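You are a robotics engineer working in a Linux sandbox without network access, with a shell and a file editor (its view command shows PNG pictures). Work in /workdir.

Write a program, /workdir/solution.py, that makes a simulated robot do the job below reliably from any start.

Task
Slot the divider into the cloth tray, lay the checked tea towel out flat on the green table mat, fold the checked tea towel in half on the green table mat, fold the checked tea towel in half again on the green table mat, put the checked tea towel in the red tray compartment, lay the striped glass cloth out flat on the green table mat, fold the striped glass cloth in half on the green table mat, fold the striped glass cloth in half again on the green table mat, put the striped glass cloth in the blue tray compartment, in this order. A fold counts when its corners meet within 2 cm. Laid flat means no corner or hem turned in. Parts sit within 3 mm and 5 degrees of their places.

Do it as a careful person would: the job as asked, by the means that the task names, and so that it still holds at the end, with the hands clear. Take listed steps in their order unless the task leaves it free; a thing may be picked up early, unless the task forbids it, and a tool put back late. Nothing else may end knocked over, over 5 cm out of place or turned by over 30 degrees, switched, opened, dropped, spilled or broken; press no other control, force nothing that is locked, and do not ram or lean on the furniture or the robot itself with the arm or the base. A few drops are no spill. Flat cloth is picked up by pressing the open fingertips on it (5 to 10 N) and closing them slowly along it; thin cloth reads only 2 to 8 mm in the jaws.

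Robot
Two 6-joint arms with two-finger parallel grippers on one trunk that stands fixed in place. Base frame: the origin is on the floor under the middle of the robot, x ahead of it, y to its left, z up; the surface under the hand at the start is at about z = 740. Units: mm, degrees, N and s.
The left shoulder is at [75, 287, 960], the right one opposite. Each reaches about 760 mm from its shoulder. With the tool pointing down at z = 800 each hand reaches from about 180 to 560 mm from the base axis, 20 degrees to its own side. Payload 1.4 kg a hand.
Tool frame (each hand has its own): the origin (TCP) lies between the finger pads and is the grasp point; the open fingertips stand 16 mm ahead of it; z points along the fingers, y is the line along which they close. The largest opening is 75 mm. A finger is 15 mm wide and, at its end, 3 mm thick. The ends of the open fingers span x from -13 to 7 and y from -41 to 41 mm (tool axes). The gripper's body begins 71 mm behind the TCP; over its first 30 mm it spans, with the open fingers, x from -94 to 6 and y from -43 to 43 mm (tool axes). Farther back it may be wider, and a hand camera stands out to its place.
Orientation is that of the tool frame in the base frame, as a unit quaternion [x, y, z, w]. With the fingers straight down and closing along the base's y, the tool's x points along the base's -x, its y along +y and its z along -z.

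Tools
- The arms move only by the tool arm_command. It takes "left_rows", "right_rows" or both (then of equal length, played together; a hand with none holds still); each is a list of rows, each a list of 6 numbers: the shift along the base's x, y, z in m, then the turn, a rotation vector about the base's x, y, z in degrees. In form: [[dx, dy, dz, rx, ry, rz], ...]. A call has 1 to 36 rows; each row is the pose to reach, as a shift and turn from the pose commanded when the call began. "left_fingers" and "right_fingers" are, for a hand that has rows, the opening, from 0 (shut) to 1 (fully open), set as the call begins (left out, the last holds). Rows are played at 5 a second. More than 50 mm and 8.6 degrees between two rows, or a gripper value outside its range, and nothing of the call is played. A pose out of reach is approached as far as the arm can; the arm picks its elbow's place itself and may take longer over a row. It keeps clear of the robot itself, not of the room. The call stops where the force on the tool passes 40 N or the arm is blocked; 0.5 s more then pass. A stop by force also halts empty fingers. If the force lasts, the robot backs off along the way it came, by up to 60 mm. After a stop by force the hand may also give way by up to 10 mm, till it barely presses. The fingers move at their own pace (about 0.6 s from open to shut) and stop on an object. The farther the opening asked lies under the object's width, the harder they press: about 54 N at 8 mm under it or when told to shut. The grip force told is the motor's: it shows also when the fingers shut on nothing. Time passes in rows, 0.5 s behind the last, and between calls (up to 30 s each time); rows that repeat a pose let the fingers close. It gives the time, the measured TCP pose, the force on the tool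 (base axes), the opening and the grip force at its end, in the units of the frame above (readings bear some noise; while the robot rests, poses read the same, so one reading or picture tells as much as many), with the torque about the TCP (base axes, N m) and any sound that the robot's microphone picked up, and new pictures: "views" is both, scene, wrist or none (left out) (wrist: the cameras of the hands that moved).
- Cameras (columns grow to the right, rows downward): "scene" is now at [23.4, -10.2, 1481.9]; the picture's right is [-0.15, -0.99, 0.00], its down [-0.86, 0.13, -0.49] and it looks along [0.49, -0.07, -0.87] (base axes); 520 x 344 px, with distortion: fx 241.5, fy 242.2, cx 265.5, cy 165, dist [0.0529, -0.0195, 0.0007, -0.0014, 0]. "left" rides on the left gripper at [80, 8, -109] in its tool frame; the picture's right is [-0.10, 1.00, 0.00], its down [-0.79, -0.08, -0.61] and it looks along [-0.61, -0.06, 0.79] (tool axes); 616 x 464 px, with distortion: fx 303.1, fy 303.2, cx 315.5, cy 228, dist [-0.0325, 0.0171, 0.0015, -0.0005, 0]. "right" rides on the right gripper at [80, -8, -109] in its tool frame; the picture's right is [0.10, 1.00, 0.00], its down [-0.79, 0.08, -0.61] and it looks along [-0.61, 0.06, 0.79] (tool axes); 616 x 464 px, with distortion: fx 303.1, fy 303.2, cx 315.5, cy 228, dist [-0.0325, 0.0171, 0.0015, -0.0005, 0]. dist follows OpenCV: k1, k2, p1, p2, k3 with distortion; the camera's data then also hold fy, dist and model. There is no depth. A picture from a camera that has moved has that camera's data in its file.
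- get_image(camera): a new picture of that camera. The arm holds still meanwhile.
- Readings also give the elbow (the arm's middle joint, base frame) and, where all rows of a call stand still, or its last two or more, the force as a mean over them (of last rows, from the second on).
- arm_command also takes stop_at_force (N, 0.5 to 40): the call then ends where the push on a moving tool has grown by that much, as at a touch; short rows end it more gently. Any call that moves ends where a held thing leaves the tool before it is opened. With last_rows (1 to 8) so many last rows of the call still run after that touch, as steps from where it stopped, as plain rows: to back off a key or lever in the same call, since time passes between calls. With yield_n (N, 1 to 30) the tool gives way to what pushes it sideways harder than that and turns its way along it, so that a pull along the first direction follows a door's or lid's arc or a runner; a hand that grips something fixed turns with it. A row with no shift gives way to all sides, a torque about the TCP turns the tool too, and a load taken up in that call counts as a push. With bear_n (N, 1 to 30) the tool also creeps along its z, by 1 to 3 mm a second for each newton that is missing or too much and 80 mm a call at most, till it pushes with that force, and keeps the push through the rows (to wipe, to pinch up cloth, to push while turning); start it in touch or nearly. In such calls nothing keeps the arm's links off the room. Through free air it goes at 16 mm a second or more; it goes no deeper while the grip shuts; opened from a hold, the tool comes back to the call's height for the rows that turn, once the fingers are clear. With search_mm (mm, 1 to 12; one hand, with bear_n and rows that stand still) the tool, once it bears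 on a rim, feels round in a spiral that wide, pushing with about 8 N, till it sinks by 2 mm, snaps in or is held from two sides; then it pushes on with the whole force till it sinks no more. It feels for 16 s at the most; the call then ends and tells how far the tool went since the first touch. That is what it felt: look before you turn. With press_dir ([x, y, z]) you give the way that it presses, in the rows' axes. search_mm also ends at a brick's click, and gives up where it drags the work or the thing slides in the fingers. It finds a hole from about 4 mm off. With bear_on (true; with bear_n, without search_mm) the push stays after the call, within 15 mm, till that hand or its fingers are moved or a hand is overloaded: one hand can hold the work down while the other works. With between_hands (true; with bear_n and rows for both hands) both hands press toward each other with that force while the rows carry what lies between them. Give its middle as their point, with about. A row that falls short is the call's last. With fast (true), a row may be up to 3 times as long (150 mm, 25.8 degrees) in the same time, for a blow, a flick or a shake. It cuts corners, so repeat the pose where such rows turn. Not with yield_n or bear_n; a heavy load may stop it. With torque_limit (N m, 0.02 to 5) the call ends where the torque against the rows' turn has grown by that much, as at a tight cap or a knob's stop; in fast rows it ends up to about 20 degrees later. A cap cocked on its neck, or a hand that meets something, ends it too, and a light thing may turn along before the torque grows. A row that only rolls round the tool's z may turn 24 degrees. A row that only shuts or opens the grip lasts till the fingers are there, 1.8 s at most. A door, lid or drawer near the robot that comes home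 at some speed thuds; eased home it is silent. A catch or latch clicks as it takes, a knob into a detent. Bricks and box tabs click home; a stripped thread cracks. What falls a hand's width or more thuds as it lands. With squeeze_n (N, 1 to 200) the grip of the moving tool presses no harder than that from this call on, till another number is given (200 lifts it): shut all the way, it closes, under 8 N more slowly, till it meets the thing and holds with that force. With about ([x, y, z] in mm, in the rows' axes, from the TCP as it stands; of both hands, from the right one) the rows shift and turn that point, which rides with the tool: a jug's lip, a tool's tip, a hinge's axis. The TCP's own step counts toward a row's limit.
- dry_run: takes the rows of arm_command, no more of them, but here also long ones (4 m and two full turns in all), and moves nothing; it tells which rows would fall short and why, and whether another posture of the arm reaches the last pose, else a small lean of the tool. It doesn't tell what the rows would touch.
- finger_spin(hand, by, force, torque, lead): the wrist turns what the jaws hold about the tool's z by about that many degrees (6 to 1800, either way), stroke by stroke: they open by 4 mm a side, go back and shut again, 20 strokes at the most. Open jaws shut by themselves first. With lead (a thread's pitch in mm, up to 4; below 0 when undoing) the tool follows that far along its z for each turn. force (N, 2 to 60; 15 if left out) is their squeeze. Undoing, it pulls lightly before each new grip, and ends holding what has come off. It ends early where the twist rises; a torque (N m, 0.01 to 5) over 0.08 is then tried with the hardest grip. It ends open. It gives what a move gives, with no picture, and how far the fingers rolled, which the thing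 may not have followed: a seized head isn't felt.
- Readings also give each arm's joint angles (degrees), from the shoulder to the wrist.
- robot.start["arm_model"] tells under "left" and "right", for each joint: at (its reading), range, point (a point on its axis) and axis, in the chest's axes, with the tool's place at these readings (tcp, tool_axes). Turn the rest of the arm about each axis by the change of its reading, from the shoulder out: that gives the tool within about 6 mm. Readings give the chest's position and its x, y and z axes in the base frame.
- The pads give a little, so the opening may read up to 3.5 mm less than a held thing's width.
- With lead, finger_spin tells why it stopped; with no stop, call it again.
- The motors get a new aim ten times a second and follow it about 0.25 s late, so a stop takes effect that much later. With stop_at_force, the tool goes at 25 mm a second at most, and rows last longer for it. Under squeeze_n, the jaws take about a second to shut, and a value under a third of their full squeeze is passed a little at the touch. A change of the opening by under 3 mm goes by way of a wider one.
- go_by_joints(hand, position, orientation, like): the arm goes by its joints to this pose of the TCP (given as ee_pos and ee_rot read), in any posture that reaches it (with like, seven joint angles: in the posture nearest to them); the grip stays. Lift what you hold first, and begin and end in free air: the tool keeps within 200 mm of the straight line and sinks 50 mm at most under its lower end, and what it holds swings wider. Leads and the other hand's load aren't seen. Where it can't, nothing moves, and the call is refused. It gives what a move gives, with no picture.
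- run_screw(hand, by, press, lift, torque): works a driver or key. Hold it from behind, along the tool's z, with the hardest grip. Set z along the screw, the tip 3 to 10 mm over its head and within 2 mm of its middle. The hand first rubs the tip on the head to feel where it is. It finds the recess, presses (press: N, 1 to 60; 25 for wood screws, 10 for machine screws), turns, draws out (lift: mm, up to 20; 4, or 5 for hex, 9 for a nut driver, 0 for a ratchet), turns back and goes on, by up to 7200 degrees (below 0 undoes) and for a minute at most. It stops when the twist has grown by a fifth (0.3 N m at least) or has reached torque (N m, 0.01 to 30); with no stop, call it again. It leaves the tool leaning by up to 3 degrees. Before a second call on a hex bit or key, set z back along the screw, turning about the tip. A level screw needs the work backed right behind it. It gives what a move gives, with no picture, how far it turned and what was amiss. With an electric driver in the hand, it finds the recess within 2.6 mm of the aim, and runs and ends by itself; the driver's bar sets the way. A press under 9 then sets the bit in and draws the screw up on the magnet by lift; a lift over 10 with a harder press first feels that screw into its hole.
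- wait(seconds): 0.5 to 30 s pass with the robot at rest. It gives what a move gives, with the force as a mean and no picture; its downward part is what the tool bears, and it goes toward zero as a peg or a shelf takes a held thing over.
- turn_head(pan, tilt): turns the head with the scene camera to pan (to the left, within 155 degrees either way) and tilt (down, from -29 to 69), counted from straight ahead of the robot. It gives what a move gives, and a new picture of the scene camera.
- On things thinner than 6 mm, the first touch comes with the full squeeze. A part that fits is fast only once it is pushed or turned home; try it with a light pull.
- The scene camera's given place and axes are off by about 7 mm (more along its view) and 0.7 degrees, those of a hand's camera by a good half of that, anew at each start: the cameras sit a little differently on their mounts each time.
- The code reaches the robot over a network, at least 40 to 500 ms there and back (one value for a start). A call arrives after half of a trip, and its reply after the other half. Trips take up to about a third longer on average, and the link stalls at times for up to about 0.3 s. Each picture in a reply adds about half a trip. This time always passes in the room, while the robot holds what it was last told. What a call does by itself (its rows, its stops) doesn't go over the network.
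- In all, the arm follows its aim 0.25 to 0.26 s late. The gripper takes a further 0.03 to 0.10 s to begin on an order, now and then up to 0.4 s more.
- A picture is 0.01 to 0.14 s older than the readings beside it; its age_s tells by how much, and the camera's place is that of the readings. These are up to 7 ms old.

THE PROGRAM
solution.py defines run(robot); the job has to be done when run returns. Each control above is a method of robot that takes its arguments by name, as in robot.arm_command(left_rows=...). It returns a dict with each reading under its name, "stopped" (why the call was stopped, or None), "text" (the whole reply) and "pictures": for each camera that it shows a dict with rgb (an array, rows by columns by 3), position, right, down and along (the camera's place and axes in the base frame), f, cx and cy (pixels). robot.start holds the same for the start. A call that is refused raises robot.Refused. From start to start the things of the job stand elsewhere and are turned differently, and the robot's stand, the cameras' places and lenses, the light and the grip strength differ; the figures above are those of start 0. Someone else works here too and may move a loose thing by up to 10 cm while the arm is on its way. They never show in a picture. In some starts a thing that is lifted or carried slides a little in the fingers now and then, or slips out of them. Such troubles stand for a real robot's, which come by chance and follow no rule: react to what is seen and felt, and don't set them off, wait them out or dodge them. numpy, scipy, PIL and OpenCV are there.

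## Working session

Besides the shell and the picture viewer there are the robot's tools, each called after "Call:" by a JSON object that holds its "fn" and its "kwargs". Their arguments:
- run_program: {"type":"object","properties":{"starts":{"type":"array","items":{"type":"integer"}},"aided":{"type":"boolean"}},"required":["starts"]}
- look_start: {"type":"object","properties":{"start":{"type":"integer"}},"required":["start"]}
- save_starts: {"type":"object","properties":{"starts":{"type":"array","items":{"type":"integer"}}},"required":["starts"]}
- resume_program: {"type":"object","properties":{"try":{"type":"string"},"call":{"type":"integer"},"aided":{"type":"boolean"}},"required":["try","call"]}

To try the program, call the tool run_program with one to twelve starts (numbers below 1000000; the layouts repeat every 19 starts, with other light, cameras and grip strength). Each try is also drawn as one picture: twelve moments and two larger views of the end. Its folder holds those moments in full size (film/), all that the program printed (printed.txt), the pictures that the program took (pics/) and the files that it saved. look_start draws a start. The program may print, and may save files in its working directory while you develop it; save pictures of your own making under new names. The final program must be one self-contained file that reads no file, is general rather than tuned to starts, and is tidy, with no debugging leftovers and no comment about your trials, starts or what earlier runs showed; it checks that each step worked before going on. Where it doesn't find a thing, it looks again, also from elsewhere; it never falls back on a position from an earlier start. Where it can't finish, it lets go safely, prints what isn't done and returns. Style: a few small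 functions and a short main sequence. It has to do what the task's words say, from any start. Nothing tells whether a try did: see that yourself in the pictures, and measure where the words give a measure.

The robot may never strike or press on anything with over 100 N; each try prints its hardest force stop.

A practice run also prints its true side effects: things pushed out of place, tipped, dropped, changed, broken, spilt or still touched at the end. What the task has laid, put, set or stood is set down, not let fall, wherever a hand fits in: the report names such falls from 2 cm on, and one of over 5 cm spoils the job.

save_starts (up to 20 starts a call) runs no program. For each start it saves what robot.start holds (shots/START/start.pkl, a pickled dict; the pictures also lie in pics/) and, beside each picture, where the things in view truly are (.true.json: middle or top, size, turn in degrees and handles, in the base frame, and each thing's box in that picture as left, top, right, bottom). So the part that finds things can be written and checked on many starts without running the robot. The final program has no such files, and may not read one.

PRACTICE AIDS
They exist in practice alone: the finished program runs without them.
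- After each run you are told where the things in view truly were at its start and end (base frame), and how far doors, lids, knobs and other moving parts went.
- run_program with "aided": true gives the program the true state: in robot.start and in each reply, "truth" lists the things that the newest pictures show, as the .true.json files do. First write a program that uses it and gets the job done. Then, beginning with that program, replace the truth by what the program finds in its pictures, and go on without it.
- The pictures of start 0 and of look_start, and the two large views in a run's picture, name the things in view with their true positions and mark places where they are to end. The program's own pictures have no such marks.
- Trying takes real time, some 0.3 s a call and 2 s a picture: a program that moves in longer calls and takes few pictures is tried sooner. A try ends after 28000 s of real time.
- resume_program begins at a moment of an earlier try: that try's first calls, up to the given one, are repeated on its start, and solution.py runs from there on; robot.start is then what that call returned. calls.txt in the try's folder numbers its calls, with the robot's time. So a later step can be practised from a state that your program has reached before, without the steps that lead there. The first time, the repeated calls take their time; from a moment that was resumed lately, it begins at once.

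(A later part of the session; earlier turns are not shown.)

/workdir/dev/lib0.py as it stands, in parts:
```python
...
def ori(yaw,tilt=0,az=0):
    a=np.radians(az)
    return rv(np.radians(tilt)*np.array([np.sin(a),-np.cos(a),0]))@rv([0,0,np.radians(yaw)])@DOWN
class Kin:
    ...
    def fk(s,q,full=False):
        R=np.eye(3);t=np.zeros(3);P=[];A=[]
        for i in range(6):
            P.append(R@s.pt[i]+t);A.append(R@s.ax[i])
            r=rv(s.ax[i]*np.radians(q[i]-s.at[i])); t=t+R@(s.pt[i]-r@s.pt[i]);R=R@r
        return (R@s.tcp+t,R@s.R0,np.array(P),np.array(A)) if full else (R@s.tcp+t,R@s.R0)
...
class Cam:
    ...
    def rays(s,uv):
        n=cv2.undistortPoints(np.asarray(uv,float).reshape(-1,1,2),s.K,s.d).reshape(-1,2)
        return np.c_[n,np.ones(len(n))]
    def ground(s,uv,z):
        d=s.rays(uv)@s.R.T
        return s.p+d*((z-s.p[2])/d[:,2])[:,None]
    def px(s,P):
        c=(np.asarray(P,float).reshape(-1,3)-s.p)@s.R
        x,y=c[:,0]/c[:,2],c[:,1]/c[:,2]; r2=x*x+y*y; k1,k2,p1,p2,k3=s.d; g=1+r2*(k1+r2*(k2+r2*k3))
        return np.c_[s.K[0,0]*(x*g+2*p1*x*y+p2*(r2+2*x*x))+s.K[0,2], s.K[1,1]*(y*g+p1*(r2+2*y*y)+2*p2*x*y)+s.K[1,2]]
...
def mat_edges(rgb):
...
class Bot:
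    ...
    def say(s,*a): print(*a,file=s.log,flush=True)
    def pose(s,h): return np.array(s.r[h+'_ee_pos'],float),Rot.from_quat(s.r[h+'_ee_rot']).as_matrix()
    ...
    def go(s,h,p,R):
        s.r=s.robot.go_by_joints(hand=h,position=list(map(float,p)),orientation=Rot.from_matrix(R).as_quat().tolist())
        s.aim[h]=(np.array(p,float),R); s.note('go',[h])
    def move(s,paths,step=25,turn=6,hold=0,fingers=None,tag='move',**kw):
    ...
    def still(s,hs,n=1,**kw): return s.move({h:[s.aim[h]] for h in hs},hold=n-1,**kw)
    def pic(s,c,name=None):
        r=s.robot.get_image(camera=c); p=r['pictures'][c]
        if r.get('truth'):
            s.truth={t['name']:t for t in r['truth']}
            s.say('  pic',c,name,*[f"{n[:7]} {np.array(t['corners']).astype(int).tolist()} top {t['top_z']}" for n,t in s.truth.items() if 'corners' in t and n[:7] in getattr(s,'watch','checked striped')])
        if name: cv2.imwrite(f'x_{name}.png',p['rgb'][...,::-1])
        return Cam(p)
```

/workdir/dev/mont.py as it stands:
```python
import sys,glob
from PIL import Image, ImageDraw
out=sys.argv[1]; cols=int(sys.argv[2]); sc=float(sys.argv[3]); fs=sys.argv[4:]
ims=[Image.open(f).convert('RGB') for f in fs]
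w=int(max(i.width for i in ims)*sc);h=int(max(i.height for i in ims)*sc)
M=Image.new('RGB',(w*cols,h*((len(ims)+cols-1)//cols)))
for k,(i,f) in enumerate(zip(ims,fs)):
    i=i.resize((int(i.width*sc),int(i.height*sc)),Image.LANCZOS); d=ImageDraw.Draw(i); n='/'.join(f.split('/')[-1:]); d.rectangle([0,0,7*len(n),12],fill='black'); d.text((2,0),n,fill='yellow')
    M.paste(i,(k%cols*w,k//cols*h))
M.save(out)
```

View /workdir/v.png

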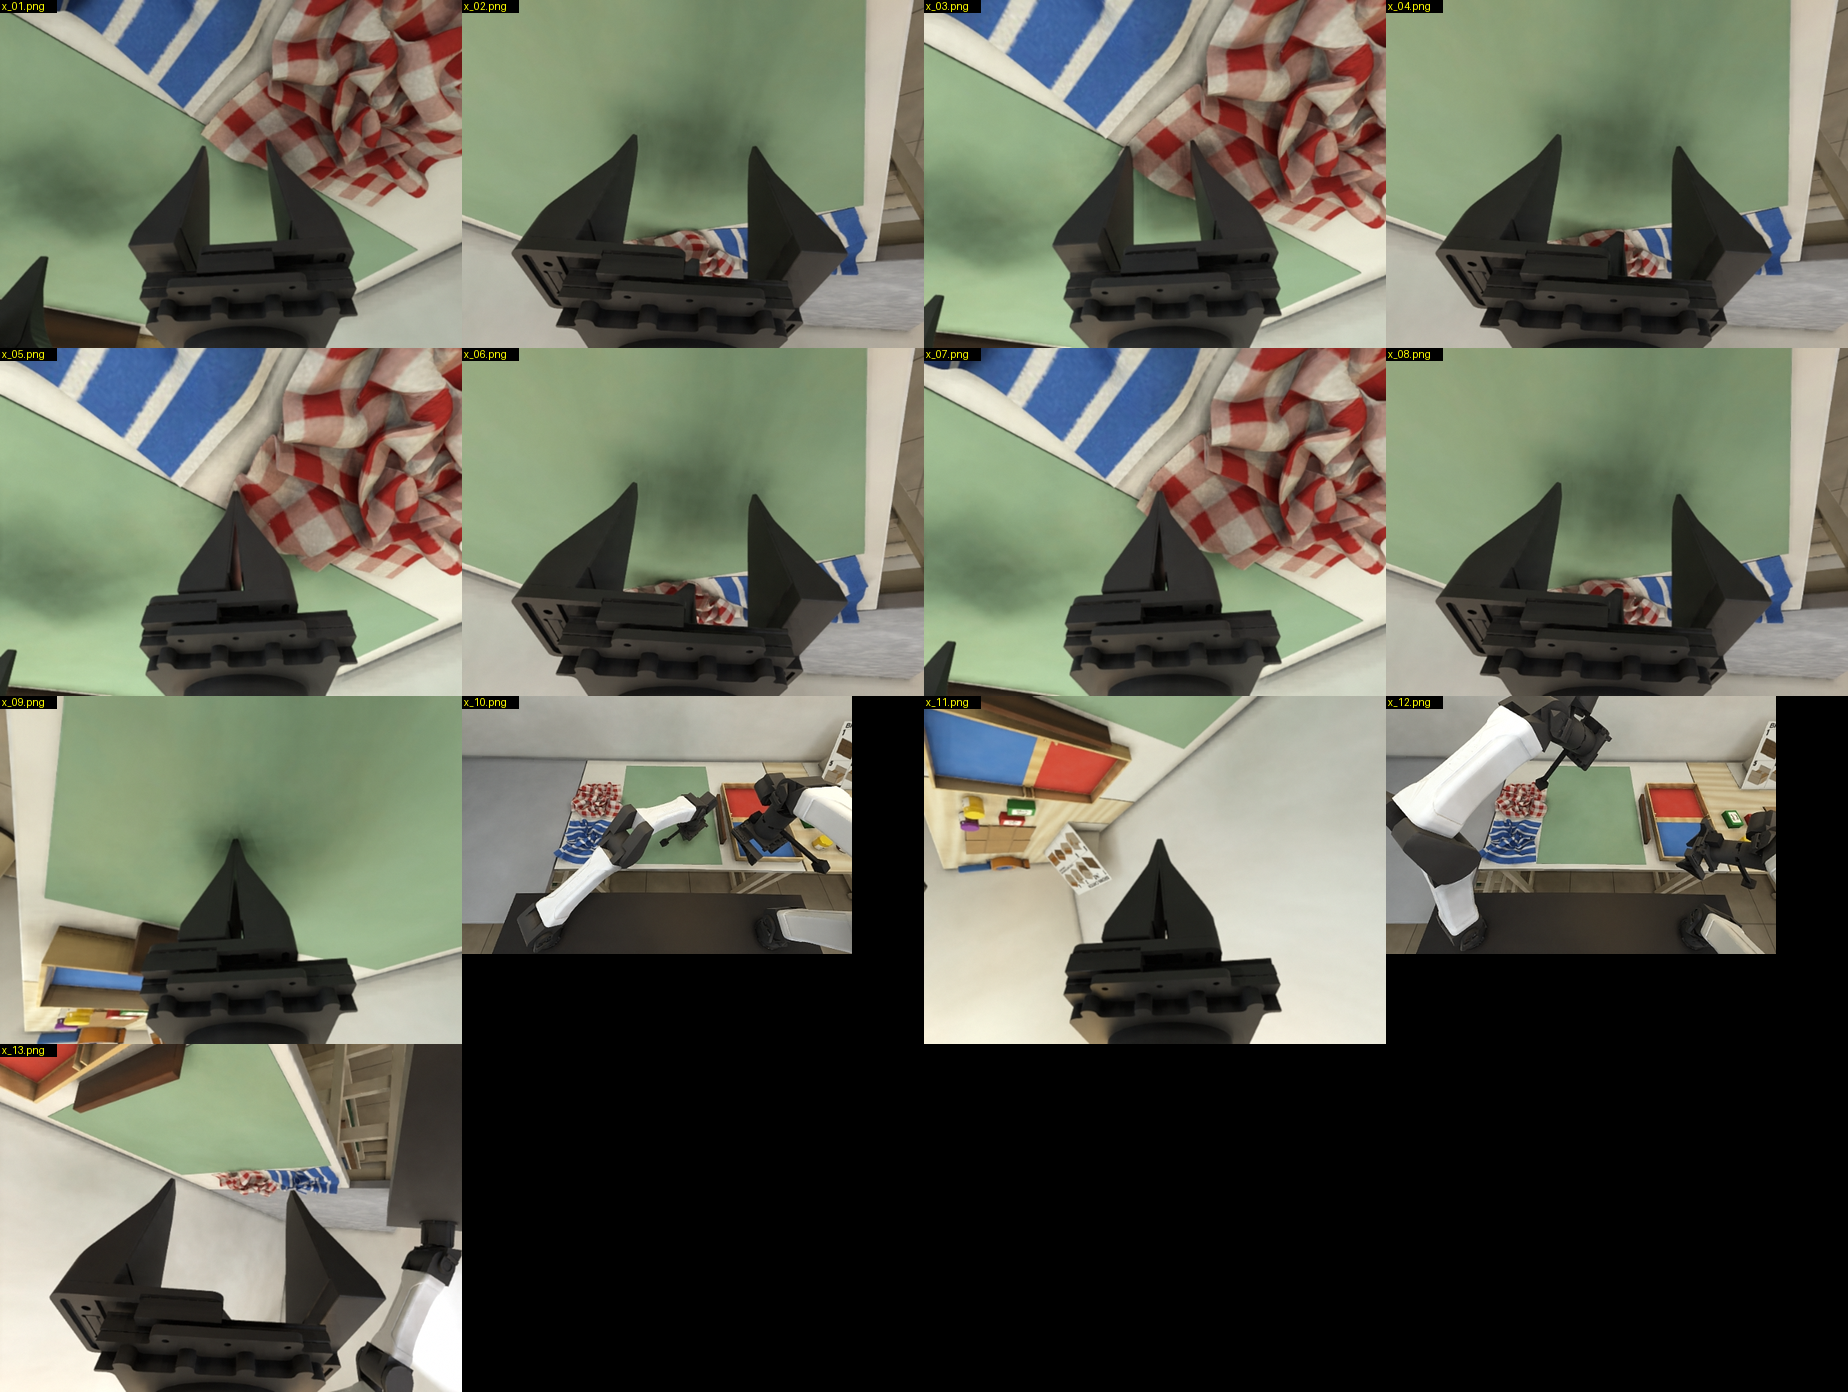

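```bash
cd /workdir; cat > solution.py <<'E'
import sys; sys.path.insert(0,'/workdir/dev')
from lib0 import *
def run(robot):
    b=Bot(robot); b.watch='striped'
    h='left'
    def pinch(tag,x,y,yaw,w,bear,steps,sq):
        b.say('=====',tag,x,y,yaw,w,bear,steps,sq)
        R=ori(yaw)
        b.go(h,[x,y,790],R)
        b.move({h:[([x,y,762],None)]},step=10,fingers={h:w/75},squeeze_n=200)
        b.still([h],8,bear_n=bear,tag='bear')
        b.pic(h,tag+'a')
        for k in range(steps-1,-1,-1):
            kw={'squeeze_n':sq} if sq else {}
            b.still([h],2 if steps>1 else 8,bear_n=bear,fingers={h:w/75*k/steps},tag='close',**kw)
        b.pic(h,tag+'b')
        b.move({h:[([x,y,762+60],None)]},step=10)
        b.pic(h,tag+'c')
        b.move({h:[(b.aim[h][0]-[0,0,b.pose(h)[0][2]-762],None)]},step=10)
        b.still([h],3,fingers={h:w/75})
        b.move({h:[(b.aim[h][0]+[0,0,40],None)]},step=10)
        b.pic(h,tag+'d')
    pinch('1',325,240,0,50,8,6,None)
    pinch('2',325,340,0,50,8,1,6)
    pinch('3',465,235,0,30,10,1,None)
E
```

```text
(no output)
```

Call:
{"fn": "run_program", "kwargs": {"starts": [3], "aided": true}}

```text
start 3: the program ran to its end; ended at 66 s after 41 calls; force stops 0; side effects: none; picture: runs/007_start3/film.png
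truly, at the start (base frame, mm): cloth tray middle [505.0, -430.0, 760.0], turned -90.0 degrees; tray divider middle [501.0, -266.0, 766.0], turned -2.0 degrees; checked tea towel middle [607.0, 301.0, 754.0]; green table mat top [575.0, -30.0, 741.0], turned -90.0 degrees; red tray compartment top [603.0, -430.0, 746.0], turned -90.0 degrees; striped glass cloth middle [398.0, 305.0, 750.0]; blue tray compartment top [407.0, -430.0, 746.0], turned -90.0 degrees; lemon curd jar middle [385.0, -660.0, 766.0], turned -90.0 degrees; plum jam jar middle [375.0, -755.0, 766.0], turned -90.0 degrees; shortbread box middle [505.0, -660.0, 756.0], turned 3.0 degrees; fudge box middle [490.0, -750.0, 755.0], turned -4.0 degrees
truly, at the end (base frame, mm): cloth tray middle [505.0, -430.0, 760.0], turned -90.0 degrees; tray divider middle [501.0, -266.0, 766.0], turned -2.0 degrees; checked tea towel middle [607.0, 301.0, 754.0]; green table mat top [575.0, -30.0, 741.0], turned -90.0 degrees; red tray compartment top [603.0, -430.0, 746.0], turned -90.0 degrees; striped glass cloth middle [390.0, 311.0, 748.0]; blue tray compartment top [407.0, -430.0, 746.0], turned -90.0 degrees; lemon curd jar middle [385.0, -660.0, 766.0], turned -90.0 degrees; plum jam jar middle [375.0, -755.0, 766.0], turned -90.0 degrees; shortbread box middle [505.0, -660.0, 756.0], turned 3.0 degrees; fudge box middle [490.0, -750.0, 755.0], turned -4.0 degrees
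```

```bash
cd /workdir; R=$(ls -d runs/* | tail -1); cat $R/log.txt | grep -v '^ *\[\]'; python3 dev/mont.py v.png 4 0.75 $R/x_*.png
```

```text
===== 1 325 240 0 50 8 6 None
1.4 go | left [329.9, 239.4, 792.2] aim [325. 240. 790.] F [0.3, -0.1, 2.5] w 75.1 g 0.1 
3.1 move | left [325.4, 240.0, 764.0] aim [325. 240. 762.] F [-0.1, 0.3, 3.1] w 50.1 g 0.0 
5.6 bear | left [324.6, 240.2, 757.6] aim [325. 240. 762.] F [-1.6, 0.7, 8.8] w 50.0 g 0.0 
  pic left 1a striped [[340, 432, 741], [304, 191, 741], [492, 191, 743], [501, 406, 745]] top 782.0
8.5 close | left [325.4, 237.3, 757.0] aim [325. 240. 762.] F [1.8, 3.8, 12.8] w 43.6 g 1.4 
10.3 close | left [325.2, 236.3, 757.0] aim [325. 240. 762.] F [0.6, -1.3, 9.8] w 33.3 g 0.0 
12.4 close | left [325.2, 236.0, 757.0] aim [325. 240. 762.] F [0.0, 0.3, 10.8] w 23.7 g 0.2 
13.9 close | left [325.5, 236.2, 757.0] aim [325. 240. 762.] F [-0.9, -0.4, 10.3] w 16.9 g 0.1 
15.4 close | left [325.6, 235.5, 756.8] aim [325. 240. 762.] F [-0.7, -0.9, 13.4] w 8.2 g 2.3 
17.1 close | left [325.5, 235.2, 756.9] aim [325. 240. 762.] F [0.0, -0.7, 10.1] w 2.0 g 33.1 
  pic left 1b striped [[305, 207, 741], [492, 191, 743], [501, 407, 745], [340, 434, 741]] top 782.0
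19.8 move | left [322.9, 238.0, 802.0] aim [325. 240. 822.] F [4.4, -0.8, -2.0] w 2.0 g 33.5 
  pic left 1c striped [[295, 237, 759], [492, 191, 743], [501, 407, 745], [335, 433, 741]] top 799.0
22.2 move | left [324.4, 237.6, 765.5] aim [325. 240. 782.] F [-1.5, 0.4, 1.7] w 2.0 g 33.2 
24.1 move | left [322.9, 238.5, 764.2] aim [325. 240. 782.] F [-0.5, 0.1, -0.3] w 50.5 g 0.1 
25.9 move | left [322.1, 239.2, 801.9] aim [325. 240. 822.] F [0.8, 0.9, -0.5] w 50.5 g 0.1 
  pic left 1d striped [[296, 202, 741], [492, 191, 743], [501, 407, 745], [334, 434, 741]] top 778.0
===== 2 325 340 0 50 8 1 6
27.9 go | left [327.7, 340.1, 791.5] aim [325. 340. 790.] F [-1.3, -1.6, 1.0] w 50.5 g 0.1 
29.4 move | left [326.3, 340.5, 764.2] aim [325. 340. 762.] F [0.5, -0.7, 1.8] w 50.5 g 0.0 
31.9 bear | left [327.0, 339.8, 756.8] aim [325. 340. 762.] F [-1.5, 0.4, 11.4] w 50.1 g 0.1 
  pic left 2a striped [[333, 434, 741], [295, 191, 741], [492, 191, 743], [503, 408, 745]] top 777.0
37.8 close | left [327.1, 337.9, 756.4] aim [325. 340. 762.] F [-0.3, 0.0, 11.9] w 2.3 g 18.1 
  pic left 2b striped [[284, 195, 741], [493, 191, 743], [505, 412, 744], [320, 418, 741]] top 781.0
40.6 move | left [324.4, 337.6, 801.8] aim [325. 340. 822.] F [0.4, 0.7, -1.7] w 1.9 g 17.2 
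  pic left 2c striped [[273, 208, 741], [493, 191, 743], [507, 428, 742], [325, 398, 741]] top 811.0
42.9 move | left [325.4, 338.5, 765.1] aim [325.  340.  782.2] F [-0.5, -0.9, 1.6] w 1.9 g 18.1 
45.1 move | left [324.2, 340.4, 763.7] aim [325.  340.  782.2] F [-0.5, -0.4, 0.1] w 49.5 g 0.1 
46.8 move | left [323.1, 339.5, 801.7] aim [325.  340.  822.2] F [-0.9, 0.0, -1.4] w 49.5 g 0.1 
  pic left 2d striped [[272, 203, 741], [493, 191, 743], [508, 429, 743], [335, 412, 741]] top 779.0
===== 3 465 235 0 30 10 1 None
49.1 go | left [464.2, 234.4, 790.9] aim [465. 235. 790.] F [-6.1, 1.0, -0.6] w 49.5 g 0.1 
50.7 move | left [465.7, 234.8, 764.6] aim [465. 235. 762.] F [0.6, -0.2, 1.1] w 29.7 g 0.1 
53.2 bear | left [466.3, 235.2, 757.1] aim [465. 235. 762.] F [-2.9, 0.1, 9.4] w 29.6 g 0.2 
  pic left 3a striped [[272, 203, 741], [493, 191, 742], [508, 429, 743], [335, 412, 741]] top 779.0
56.5 close | left [467.7, 230.4, 756.6] aim [465. 235. 762.] F [-4.0, 1.1, 11.9] w 0.2 g 41.3 
  pic left 3b striped [[290, 370, 749], [272, 203, 741], [493, 201, 743], [508, 429, 743]] top 777.0
59.2 move | left [462.7, 233.7, 785.7] aim [465. 235. 822.] F [-0.2, -0.2, -0.7] w 0.2 g 41.4 
  pic left 3c striped [[290, 370, 749], [272, 203, 741], [495, 197, 743], [508, 429, 743]] top 778.0
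61.4 move | left [465.5, 233.1, 767.3] aim [465.  235.  798.3] F [0.4, -0.6, 1.7] w 0.2 g 41.0 
63.2 move | left [464.5, 233.2, 766.8] aim [465.  235.  798.3] F [-0.7, -0.8, 0.8] w 30.3 g 0.0 
65.0 move | left [463.9, 234.0, 801.5] aim [465.  235.  838.3] F [3.6, -1.1, -1.2] w 30.3 g 0.0 
  pic left 3d striped [[290, 370, 749], [272, 203, 741], [495, 197, 743], [508, 429, 743]] top 778.0
```

View /workdir/v.png

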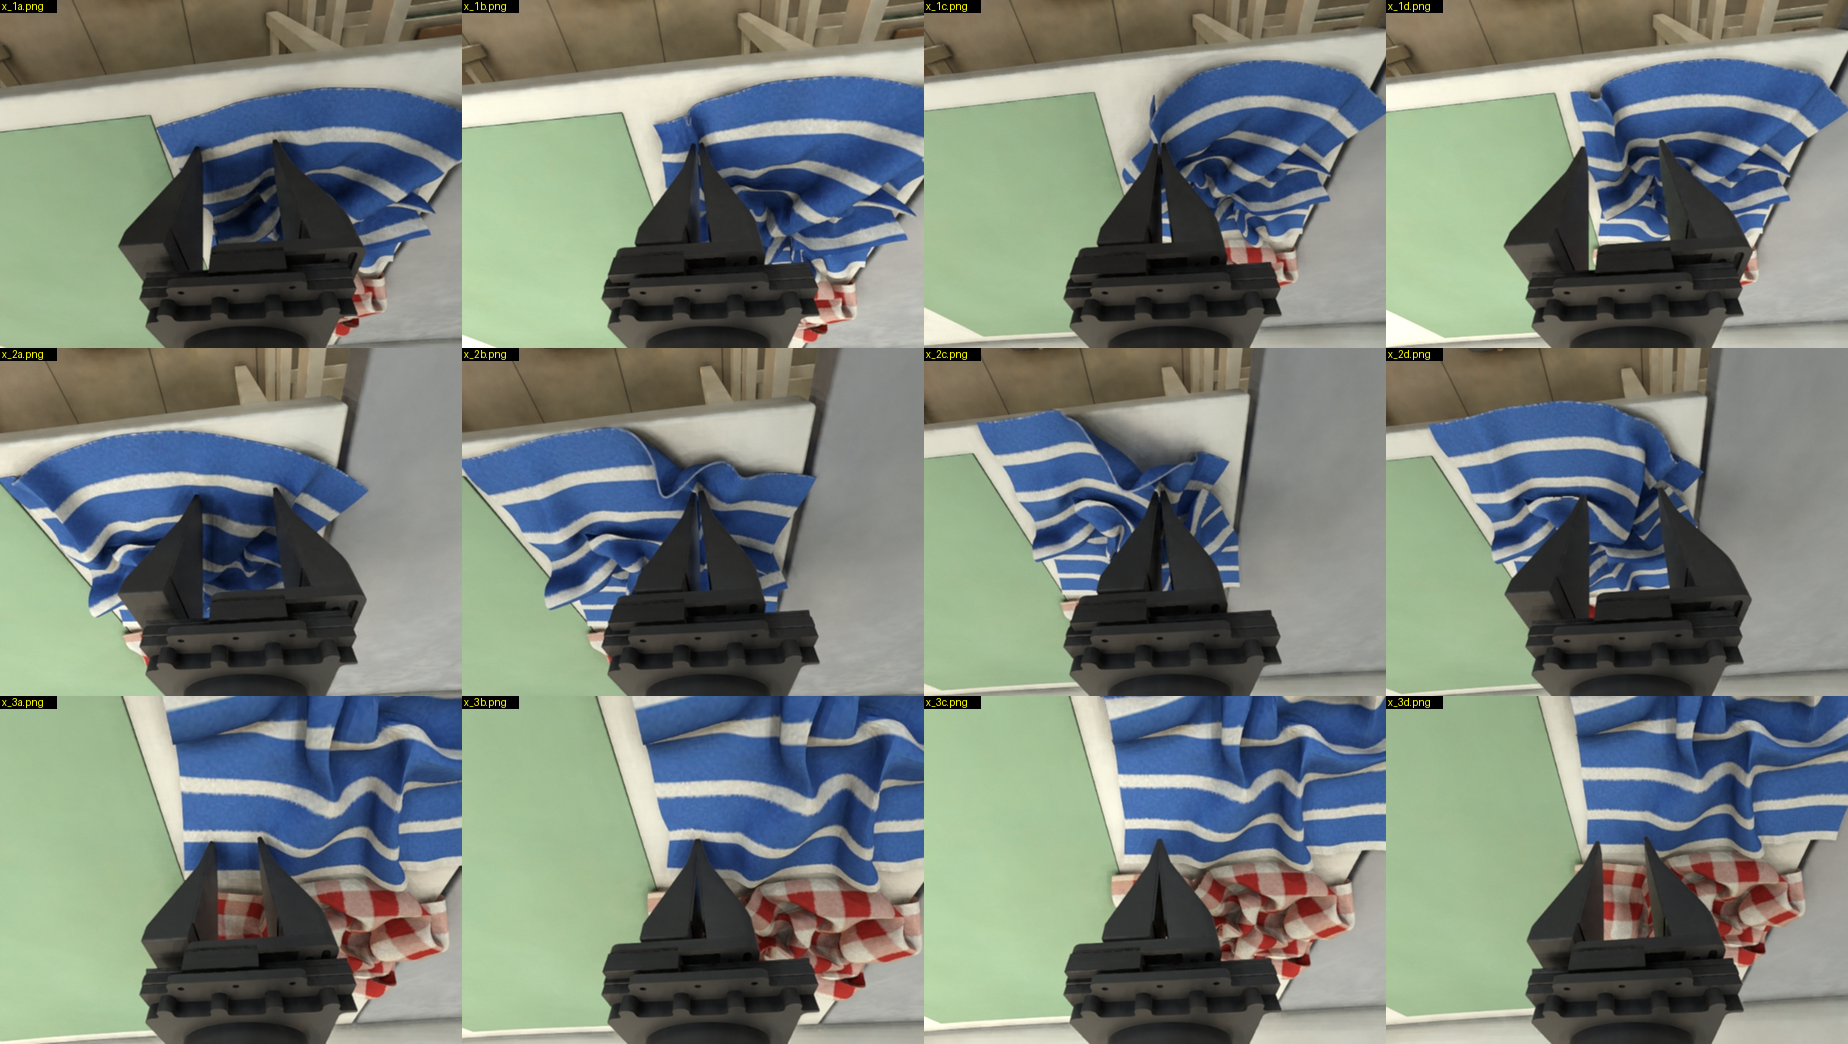

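```bash
cd /workdir; cat > dev/cal2.py <<'E'
import sys; sys.path.insert(0,'/workdir/dev')
from lib0 import *
def tips(rgb,guess):
    out=[]
    for u0,v0 in guess:
        u0,v0=int(u0),int(v0)
        w=cv2.resize(rgb[v0-35:v0+35,u0-35:u0+35,1].astype(np.float32),None,fx=4,fy=4,interpolation=cv2.INTER_CUBIC)
        lo,hi=np.percentile(w,4),np.median(w)
        m=w<(lo+hi)/2
        lab,n=ndi.label(m); k=np.bincount(lab[-1][lab[-1]>0]).argmax(); v,u=np.nonzero(lab==k)
        top=v<v.min()+12
        out.append([u0-35+(u[top].mean()+.5)/4-.5,v0-35+(v[top].mean()+.5)/4-.5-2])
    return np.array(out)
def lines(c,mat=(575,-30,0)):
    uv,n=mat_edges(c.rgb)
    G=c.ground(uv,741); T=c.ground(uv+n[:,::-1]*[1,-1],741)-G; N=c.ground(uv+n,741)-G
    o=np.c_[T[:,1],-T[:,0]]; o*=np.sign((o*N[:,:2]).sum(1))[:,None]
    side=np.round(np.arctan2(o[:,1],o[:,0])/(np.pi/2)).astype(int)%4
    r=c.rays(uv)[:,:2]; out=[]; rng=np.random.default_rng(0)
    for k in range(4):
        p=r[side==k]
        if len(p)<40: continue
        best=None
        for i in range(60):
            a,b=p[rng.choice(len(p),2,replace=False)]; d=(b-a)/(np.linalg.norm(b-a)+1e-12)
            inl=np.abs((p-a)@[-d[1],d[0]])<.8/300
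            if best is None or inl.sum()>best.sum(): best=inl
        if best.sum()<40: continue
        p=p[best]; m=p.mean(0); d=np.linalg.svd(p-m,full_matrices=False)[2][0]; s=np.std((p-m)@d)
        out+=[(k,np.r_[m+e*s*d,1],len(p)) for e in(-1,1)]
    return out
CORN=np.array([[855,-250,741.],[855,190,741],[295,190,741],[295,-250,741]])
def lres(p,R,L):
    out=[]
    for k,r,n in L:
        nn=np.cross(CORN[k]-p,CORN[(k+1)%4]-p)@R
        out.append(303*(nn@r)/np.hypot(nn[0],nn[1]))
    return np.array(out)
def torques(K,q):
    p,R,P,A=K.fk(q,True)
    cm=[((P[1]+P[2])/2,1.5),((P[2]+P[3])/2,1.0),(P[4],.5),(P[5],.4),(P[5]+R[:,2]*40,.6)]
    first=[1,2,3,4,5]; T=np.zeros(6)
    for j in range(6):
        for (c,m),f in zip(cm,first):
            if f>=j: T[j]+=A[j]@np.cross(c-P[j],[0,0,-9.81*m])/1000
    return T
def load(st,h,run='004'):
    S,log=pickle.load(open(f'/workdir/runs/{run}_start{st}/log.pkl','rb'))
    K=Kin(S['arm_model'][h]); D=[]
    for hh,r,pic in log:
        if hh!=h: continue
        c=Cam(pic)
        q=np.array(r[h+'_joint angles'])[J]; p=np.array(r[h+'_ee_pos']); R=Rot.from_quat(r[h+'_ee_rot']).as_matrix()
        g=c.px([p+R@[0,y,16] for y in(-39,39)])
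        D.append(dict(L=lines(c),q=q,p=p,R=R,cp=R.T@(c.p-p),cR=R.T@c.R,T=torques(K,q),fk=K.fk(q),tips=tips(c.rgb,g),g=g,c=c))
    return K,D
if __name__=='__main__':
  for st in range(4):
    for h in('left','right'):
        K,D=load(st,h)
        T=np.array([d['tips'] for d in D]); t=np.median(T,0); d=D[6]
        r=d['c'].rays(t)@d['cR'].T; P=d['cp']+r*((16-d['cp'][2])/r[:,2])[:,None]
        print(st,h,t.ravel(),'mad',np.median(np.abs(T-t),0).ravel(),'tool',P[:,:2].ravel(),'cp',np.mean([d['cp'] for d in D],0),[len(d['L'])//2 for d in D])
  for h in ('left','right'):
    A=[]
    for st in range(19):
        S=pickle.load(open(f'/workdir/shots/{st}/start.pkl','rb')); c=Cam(S['pictures'][h]); p=np.array(S[h+'_ee_pos']); R=Rot.from_quat(S[h+'_ee_rot']).as_matrix()
        try: t=tips(c.rgb,c.px([p+R@[0,y,16] for y in(-39,39)]))
        except Exception: continue
        cp=R.T@(c.p-p); r=c.rays(t)@(R.T@c.R).T; A.append((cp+r*((16-cp[2])/r[:,2])[:,None])[:,:2].ravel())
    print(h,np.median(A,0),np.median(np.abs(A-np.median(A,0)),0)*1.48); 
E
time python3 dev/cal2.py
```

```text
0 left [226.1 191.1 394.2 176.6] mad [0. 0. 0. 0.] tool [  9.3 -42.1   8.9  37.8] cp [  79.5    8.  -109.9] [2, 3, 3, 2, 3, 2, 2, 3, 2, 3, 3, 4]
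0 right [239.5 179.8 410.4 193.5] mad [0. 0. 0. 0.] tool [  8.1 -34.5   8.4  47.5] cp [  80.1   -6.2 -109.6] [2, 3, 3, 3, 3, 2, 2, 2, 2, 2, 1, 4]Traceback (most recent call last):
  File "/workdir/dev/cal2.py", line 60, in <module>
    K,D=load(st,h)
        ~~~~^^^^^^
  File "/workdir/dev/cal2.py", line 55, in load
    D.append(dict(L=lines(c),q=q,p=p,R=R,cp=R.T@(c.p-p),cR=R.T@c.R,T=torques(K,q),fk=K.fk(q),tips=tips(c.rgb,g),g=g,c=c))
                                                                                                  ~~~~^^^^^^^^^
  File "/workdir/dev/cal2.py", line 10, in tips
    lab,n=ndi.label(m); k=np.bincount(lab[-1][lab[-1]>0]).argmax(); v,u=np.nonzero(lab==k)
                          ~~~~~~~~~~~~~~~~~~~~~~~~~~~~~~~~~~~~~~^^
ValueError: attempt to get argmax of an empty sequence

real	0m5.215s
user	0m4.381s
sys	0m0.616s
```

```bash
cd /workdir; python3 - <<'E'
s=open('dev/cal2.py').read()
s=s.replace("tips=tips(c.rgb,g),g=g,c=c))\n    return K,D","g=g,c=c))\n    t=tips(np.percentile([d['c'].rgb for d in D],75,axis=0),D[0]['g'])\n    for d in D: d['tips']=t\n    return K,D")
open('dev/cal2.py','w').write(s)
E
time python3 dev/cal2.py
```

```text
0 left [226.1 191.  394.1 176.6] mad [0. 0. 0. 0.] tool [  9.3 -42.1   8.9  37.7] cp [  79.5    8.  -109.9] [2, 3, 3, 2, 3, 2, 2, 3, 2, 3, 3, 4]
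0 right [239.5 179.8 410.4 193.5] mad [0. 0. 0. 0.] tool [  8.1 -34.5   8.4  47.5] cp [  80.1   -6.2 -109.6] [2, 3, 3, 3, 3, 2, 2, 2, 2, 2, 1, 4]
1 left [234.5 193.3 394.4 179.3] mad [0. 0. 0. 0.] tool [  7.3 -38.1   7.5  38.6] cp [  79.7    8.2 -110. ] [3, 4, 3, 2, 4, 2, 2, 3, 2, 3, 3, 4]
1 right [235.5 183.1 399.5 197.6] mad [0. 0. 0. 0.] tool [  7.8 -37.4   7.6  41.7] cp [  81.    -6.5 -109.8] [3, 2, 4, 2, 3, 2, 2, 2, 2, 3, 3, 4]
2 left [231.6 198.3 402.1 183.3] mad [0. 0. 0. 0.] tool [  5.7 -40.3   6.3  42.2] cp [  80.2    8.3 -109.9] [4, 4, 2, 2, 2, 2, 2, 3, 2, 3, 3, 4]
2 right [232.5 183.6 390.5 196.5] mad [0. 0. 0. 0.] tool [  7.9 -40.5   8.2  35.4] cp [  81.7   -8.1 -109.7] [2, 2, 4, 3, 4, 3, 3, 1, 2, 3, 1, 4]
3 left [238.2 196.3 391.6 183.1] mad [0. 0. 0. 0.] tool [  5.2 -36.6   5.4  36. ] cp [  78.     7.5 -107.7] [3, 3, 4, 4, 4, 2, 2, 2, 2, 4, 3, 4]
3 right [229.  178.1 390.1 194. ] mad [0. 0. 0. 0.] tool [  7.4 -40.    6.3  37. ] cp [  79.2   -6.6 -109.6] [3, 3, 4, 2, 3, 2, 3, 2, 2, 4, 3, 4]
left [  5.7 -38.6   6.3  41.3] [2.3 3.  4.2 4.9]
right [ 18.4 -40.2   6.9  40.4] [1.6 3.1 4.3 4.3]
real	0m11.252s
user	0m10.787s
sys	0m0.583s
```

```bash
cd /workdir; cat > dev/cal3.py <<'E'
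from cal2 import *
import os
if os.path.exists('/tmp/cal.pkl'): DATA=pickle.load(open('/tmp/cal.pkl','rb'))
else:
    DATA={(st,h):load(st,h) for st in range(4) for h in('left','right')}
    for K,D in DATA.values():
        for d in D: d['tr']=d['c'].rays(d['tips']); del d['c']
    pickle.dump(DATA,open('/tmp/cal.pkl','wb'))
TIP=np.array([[7.2,-39,16],[7.2,39,16]])
def tool(K,x,d,extra=0):
    dq=x[:6]+np.r_[0,x[12:16],0]*d['T']+extra
    p,R=K.fk(d['q']+dq); p0,R0=d['fk']
    return d['p']+p-p0,R@R0.T@d['R']
def cam(K,x,d,extra=0):
    p,R=tool(K,x,d,extra); return p+R@(d['cp']+x[6:9]),R@rv(np.radians(x[9:12]))@d['cR']
def tipres(x,d):
    c=(TIP-d['cp']-x[6:9])@(rv(np.radians(x[9:12]))@d['cR']); return ((c/c[:,2:]-d['tr'])[:,:2]*303).ravel()
def fit(K,D):
    f=lambda x:np.r_[np.concatenate([lres(*cam(K,x,d),d['L']) for d in D]),tipres(x,D[0])/.4,x[6:9]/6,x[9:12]/.4,x[:6]/3,x[12:]/np.array([.15,.2,.6,.6])]
    x=least_squares(f,np.zeros(16)).x
    return least_squares(f,x,loss='cauchy',f_scale=1.5).x
if __name__=='__main__':
  for (st,h),(K,D) in DATA.items():
    x=fit(K,D)
    print(st,h,'dq',x[:6],'cam',x[6:9],x[9:12],'k',x[12:]*100,'tip',tipres(x,D[0]))
    print('    res',np.array([np.abs(lres(*cam(K,x,d),d['L'])).max() for d in D]))
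    print('    tcp',[(tool(K,x,d)[0]-d['p']).round(0).astype(int).tolist() for d in D])
  print(np.array([d['T'] for d in D]));print(np.array([d['q'] for d in D]))
E
cd dev; time python3 cal3.py
```

```text
0 left dq [ 0.6 -0.   0.1 -0.2  1.7 -0.9] cam [-2.6  0.7  3.9] [-0.5 -0.7 -0.4] k [ 2.2 -8.9 47.7 -1.8] tip [-0.2 -0.   0.1 -0.2]
    res [1.7 0.6 0.5 1.  2.8 1.5 2.  2.5 2.2 0.5 1.9 0.5]
    tcp [[3, 1, 1], [2, 0, -1], [3, 0, 1], [3, 1, 1], [1, 0, -1], [3, -1, 1], [1, 0, 0], [1, 0, 0], [0, -1, 1], [2, 1, -1], [3, -1, 2], [2, 1, 1]]
0 right dq [ 1.4  1.5 -2.1  1.6  3.4 -2.9] cam [-4.6 -6.   6.8] [-0.2 -0.5 -0. ] k [-3.6  2.3 18.6  0.8] tip [-0.3 -0.3  0.1 -0. ]
    res [1.8 2.8 2.  2.5 6.9 0.5 1.  1.7 2.4 0.7 0.1 0.9]
    tcp [[5, -5, 4], [2, -3, 0], [6, -1, 3], [6, -3, 3], [1, -1, -1], [5, 1, 3], [0, -1, 1], [-1, 0, 1], [-1, 2, 2], [3, -3, 0], [5, 1, 4], [3, -4, 2]]
1 left dq [ 1.8 -2.6  2.3 -3.6  2.2  0.5] cam [ 1.3  0.2 -2.1] [-0.1 -0.2  0.2] k [10.2 -2.9 58.9 -1.2] tip [ 0.1  0.1  0.3 -0.2]
    res [ 2.1  2.5  6.3  1.8  1.1  3.4  2.7 13.9  5.9  0.4  2.7  3.1]
    tcp [[3, -4, -3], [-2, -8, -1], [0, -7, 0], [3, -5, 0], [-2, -11, -1], [2, -10, 2], [0, -13, 1], [5, -13, 2], [-2, -14, 5], [1, -7, 0], [3, -8, 3], [1, -7, 2]]
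1 right dq [-0.7  2.  -2.9  2.4  1.1  4.8] cam [-0.5 -1.5  2.3] [ 0.1 -0.5 -0. ] k [-5.7 18.1 45.1  2.6] tip [ 0.1  0.1  0.3 -0.4]
    res [ 2.   1.8  6.4  0.9  1.1  1.6  1.4 10.7  1.1  1.   2.3  1.4]
    tcp [[0, -2, 3], [4, -2, 0], [0, -4, 2], [-2, -4, 1], [3, -4, -1], [-3, -8, 0], [-2, -7, -1], [-6, -7, -2], [-6, -11, -4], [2, -3, -1], [-3, -9, 1], [-1, -4, 0]]
2 left dq [ 1.8 -4.2  3.3 -3.9  1.6  0.3] cam [-2.3 -2.1  6.7] [-0.5 -0.  -0. ] k [17.5 -2.2  5.6 -3.1] tip [ 0.1  0.  -0.1 -0. ]
    res [ 2.4  3.   1.   1.1  2.1  0.9  3.  16.3  5.   0.5  2.1  1.6]
    tcp [[-1, -4, -2], [-5, -7, 1], [-3, -6, 1], [0, -6, 2], [-4, -11, 1], [-1, -10, 4], [-2, -14, 3], [4, -15, 4], [-2, -16, 7], [-1, -7, 2], [0, -8, 4], [-2, -7, 4]]
2 right dq [ -1.9   6.8 -17.7   6.7   0.1  -2.4] cam [1.6 2.3 0.2] [-0.3 -0.9  0.1] k [-24.7 230.9 -50.1   0.5] tip [ 0.  -0.   3.  -0.1]
    res [ 3.2  4.9 17.  10.1  7.4  0.6  1.4 21.   5.  10.1  6.1  1.3]
    tcp [[3, -8, 7], [7, -10, 0], [9, -7, 3], [9, -9, 4], [8, -14, -2], [5, -13, -2], [-1, -21, -2], [-11, -21, -7], [-5, -24, -11], [17, -6, 3], [2, -11, -2], [3, -12, -2]]
3 left dq [ 0.9 -1.1  0.7 -1.1  1.6  0.6] cam [ 8.5  0.6 -7.8] [-0.2 -0.6 -0. ] k [ 6.1 -3.3 38.7 -5.2] tip [-0.   0.1  0.1 -0.1]
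    res [1.1 1.  1.7 1.4 0.5 3.3 1.4 4.2 1.2 0.4 1.8 1.8]
    tcp [[2, -1, 0], [0, -3, 0], [1, -2, 1], [2, -1, 1], [0, -4, -1], [1, -3, 2], [0, -4, 0], [1, -4, 1], [-1, -5, 2], [2, -2, 0], [2, -2, 2], [1, -1, 2]]
3 right dq [-0.2 -0.4 -0.8  0.8  0.2 -0.1] cam [1.2 2.7 2.6] [ 0.4 -1.  -0.3] k [ 3.6 10.6 26.8  0.2] tip [-4.1  0.   0.3 -0.3]
    res [1.5 0.4 3.9 0.9 1.4 1.6 1.7 1.8 0.7 2.8 1.5 1.8]
    tcp [[-1, -2, 2], [0, -3, 2], [0, -2, 2], [0, -2, 2], [1, -3, 1], [0, -3, 2], [0, -4, 1], [-2, -3, 1], [-1, -4, 0], [0, -2, 2], [-1, -3, 2], [-2, -3, 2]]
[[ 0.   4.6  5.1  0.2  0.  -0. ]
 [ 0.   7.8  5.1  0.2 -0.  -0. ]
 [ 0.   7.   4.9  0.2 -0.   0. ]
 [ 0.   6.8  4.6  0.2 -0.   0. ]
 [ 0.  11.   5.   0.2  0.  -0. ]
 [ 0.   9.5  5.   0.2 -0.  -0. ]
 [ 0.  12.8  5.1  0.2 -0.  -0. ]
 [ 0.  13.1  5.4  0.4 -0.   0. ]
 [ 0.  13.4  5.6  0.6 -0.   0. ]
 [ 0.   8.7  4.1  0.2 -0.  -0. ]
 [ 0.   7.7  5.1  0.2 -0.  -0. ]
 [ 0.   6.5  5.2  0.5 -0.  -0. ]]
[[ 24.4  -3.9 108.4  75.4  89.9   4.5]
 [ 49.2  18.7  87.2  73.8  90.   49. ]
 [ 42.2  14.5 106.7  58.9  90.2 -17.7]
 [ 16.9  15.2 115.3  49.1  90.3 -27.7]
 [ 46.5  45.8  72.2  61.9  89.9  36.3]
 [ 27.1  32.4  86.4  61.4  90.1 -62.7]
 [ 34.1  65.5  37.8  76.5  90.   -6. ]
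 [ 12.9  66.4  35.4  69.3  90.5 -17.3]
 [ 29.6  68.9  32.6  63.9  90.8 -50.5]
 [ 22.8  32.6 108.7  38.6  90.   22.6]
 [ 22.2  17.6  89.3  73.5  90.1 -87.8]
 [ 27.7   8.7  76.1  83.5  90.   -2.3]]
real	0m38.331s
user	0m37.859s
sys	0m0.566s
```

```bash
cd /workdir/dev; cat > cal4.py <<'E'
from cal3 import *
ims=[]
for st,h,ids in((2,'left',(7,8)),(1,'left',(2,7)),(2,'right',(2,3,7,9)),(1,'right',(2,7)),(0,'right',(4,1))):
    K,D=load(st,h); x=fit(*DATA[st,h])
    for i in ids:
        d=D[i]; c=d['c']; im=c.rgb.copy(); uv,n=mat_edges(c.rgb)
        for u in uv: im[int(round(u[1])),int(round(u[0]))]=(255,0,255)
        res=lres(*cam(K,x,DATA[st,h][1][i]),d['L'])
        for (k,r,n),e in zip(d['L'],res):
            u=c.px(c.p+c.R@r)[0].astype(int); cv2.circle(im,tuple(map(int,u)),4,(255,255,0),1); cv2.putText(im,f'{k}:{e:.1f}',tuple(map(int,u+[4,12])),0,.55,(255,255,0),2)
        ims.append(cv2.resize(im,None,fx=.75,fy=.75))
cv2.imwrite('../v.png',np.vstack([np.hstack(ims[i:i+4]) for i in range(0,12,4)])[...,::-1])
E
python3 cal4.py
```

```text
(no output)
```

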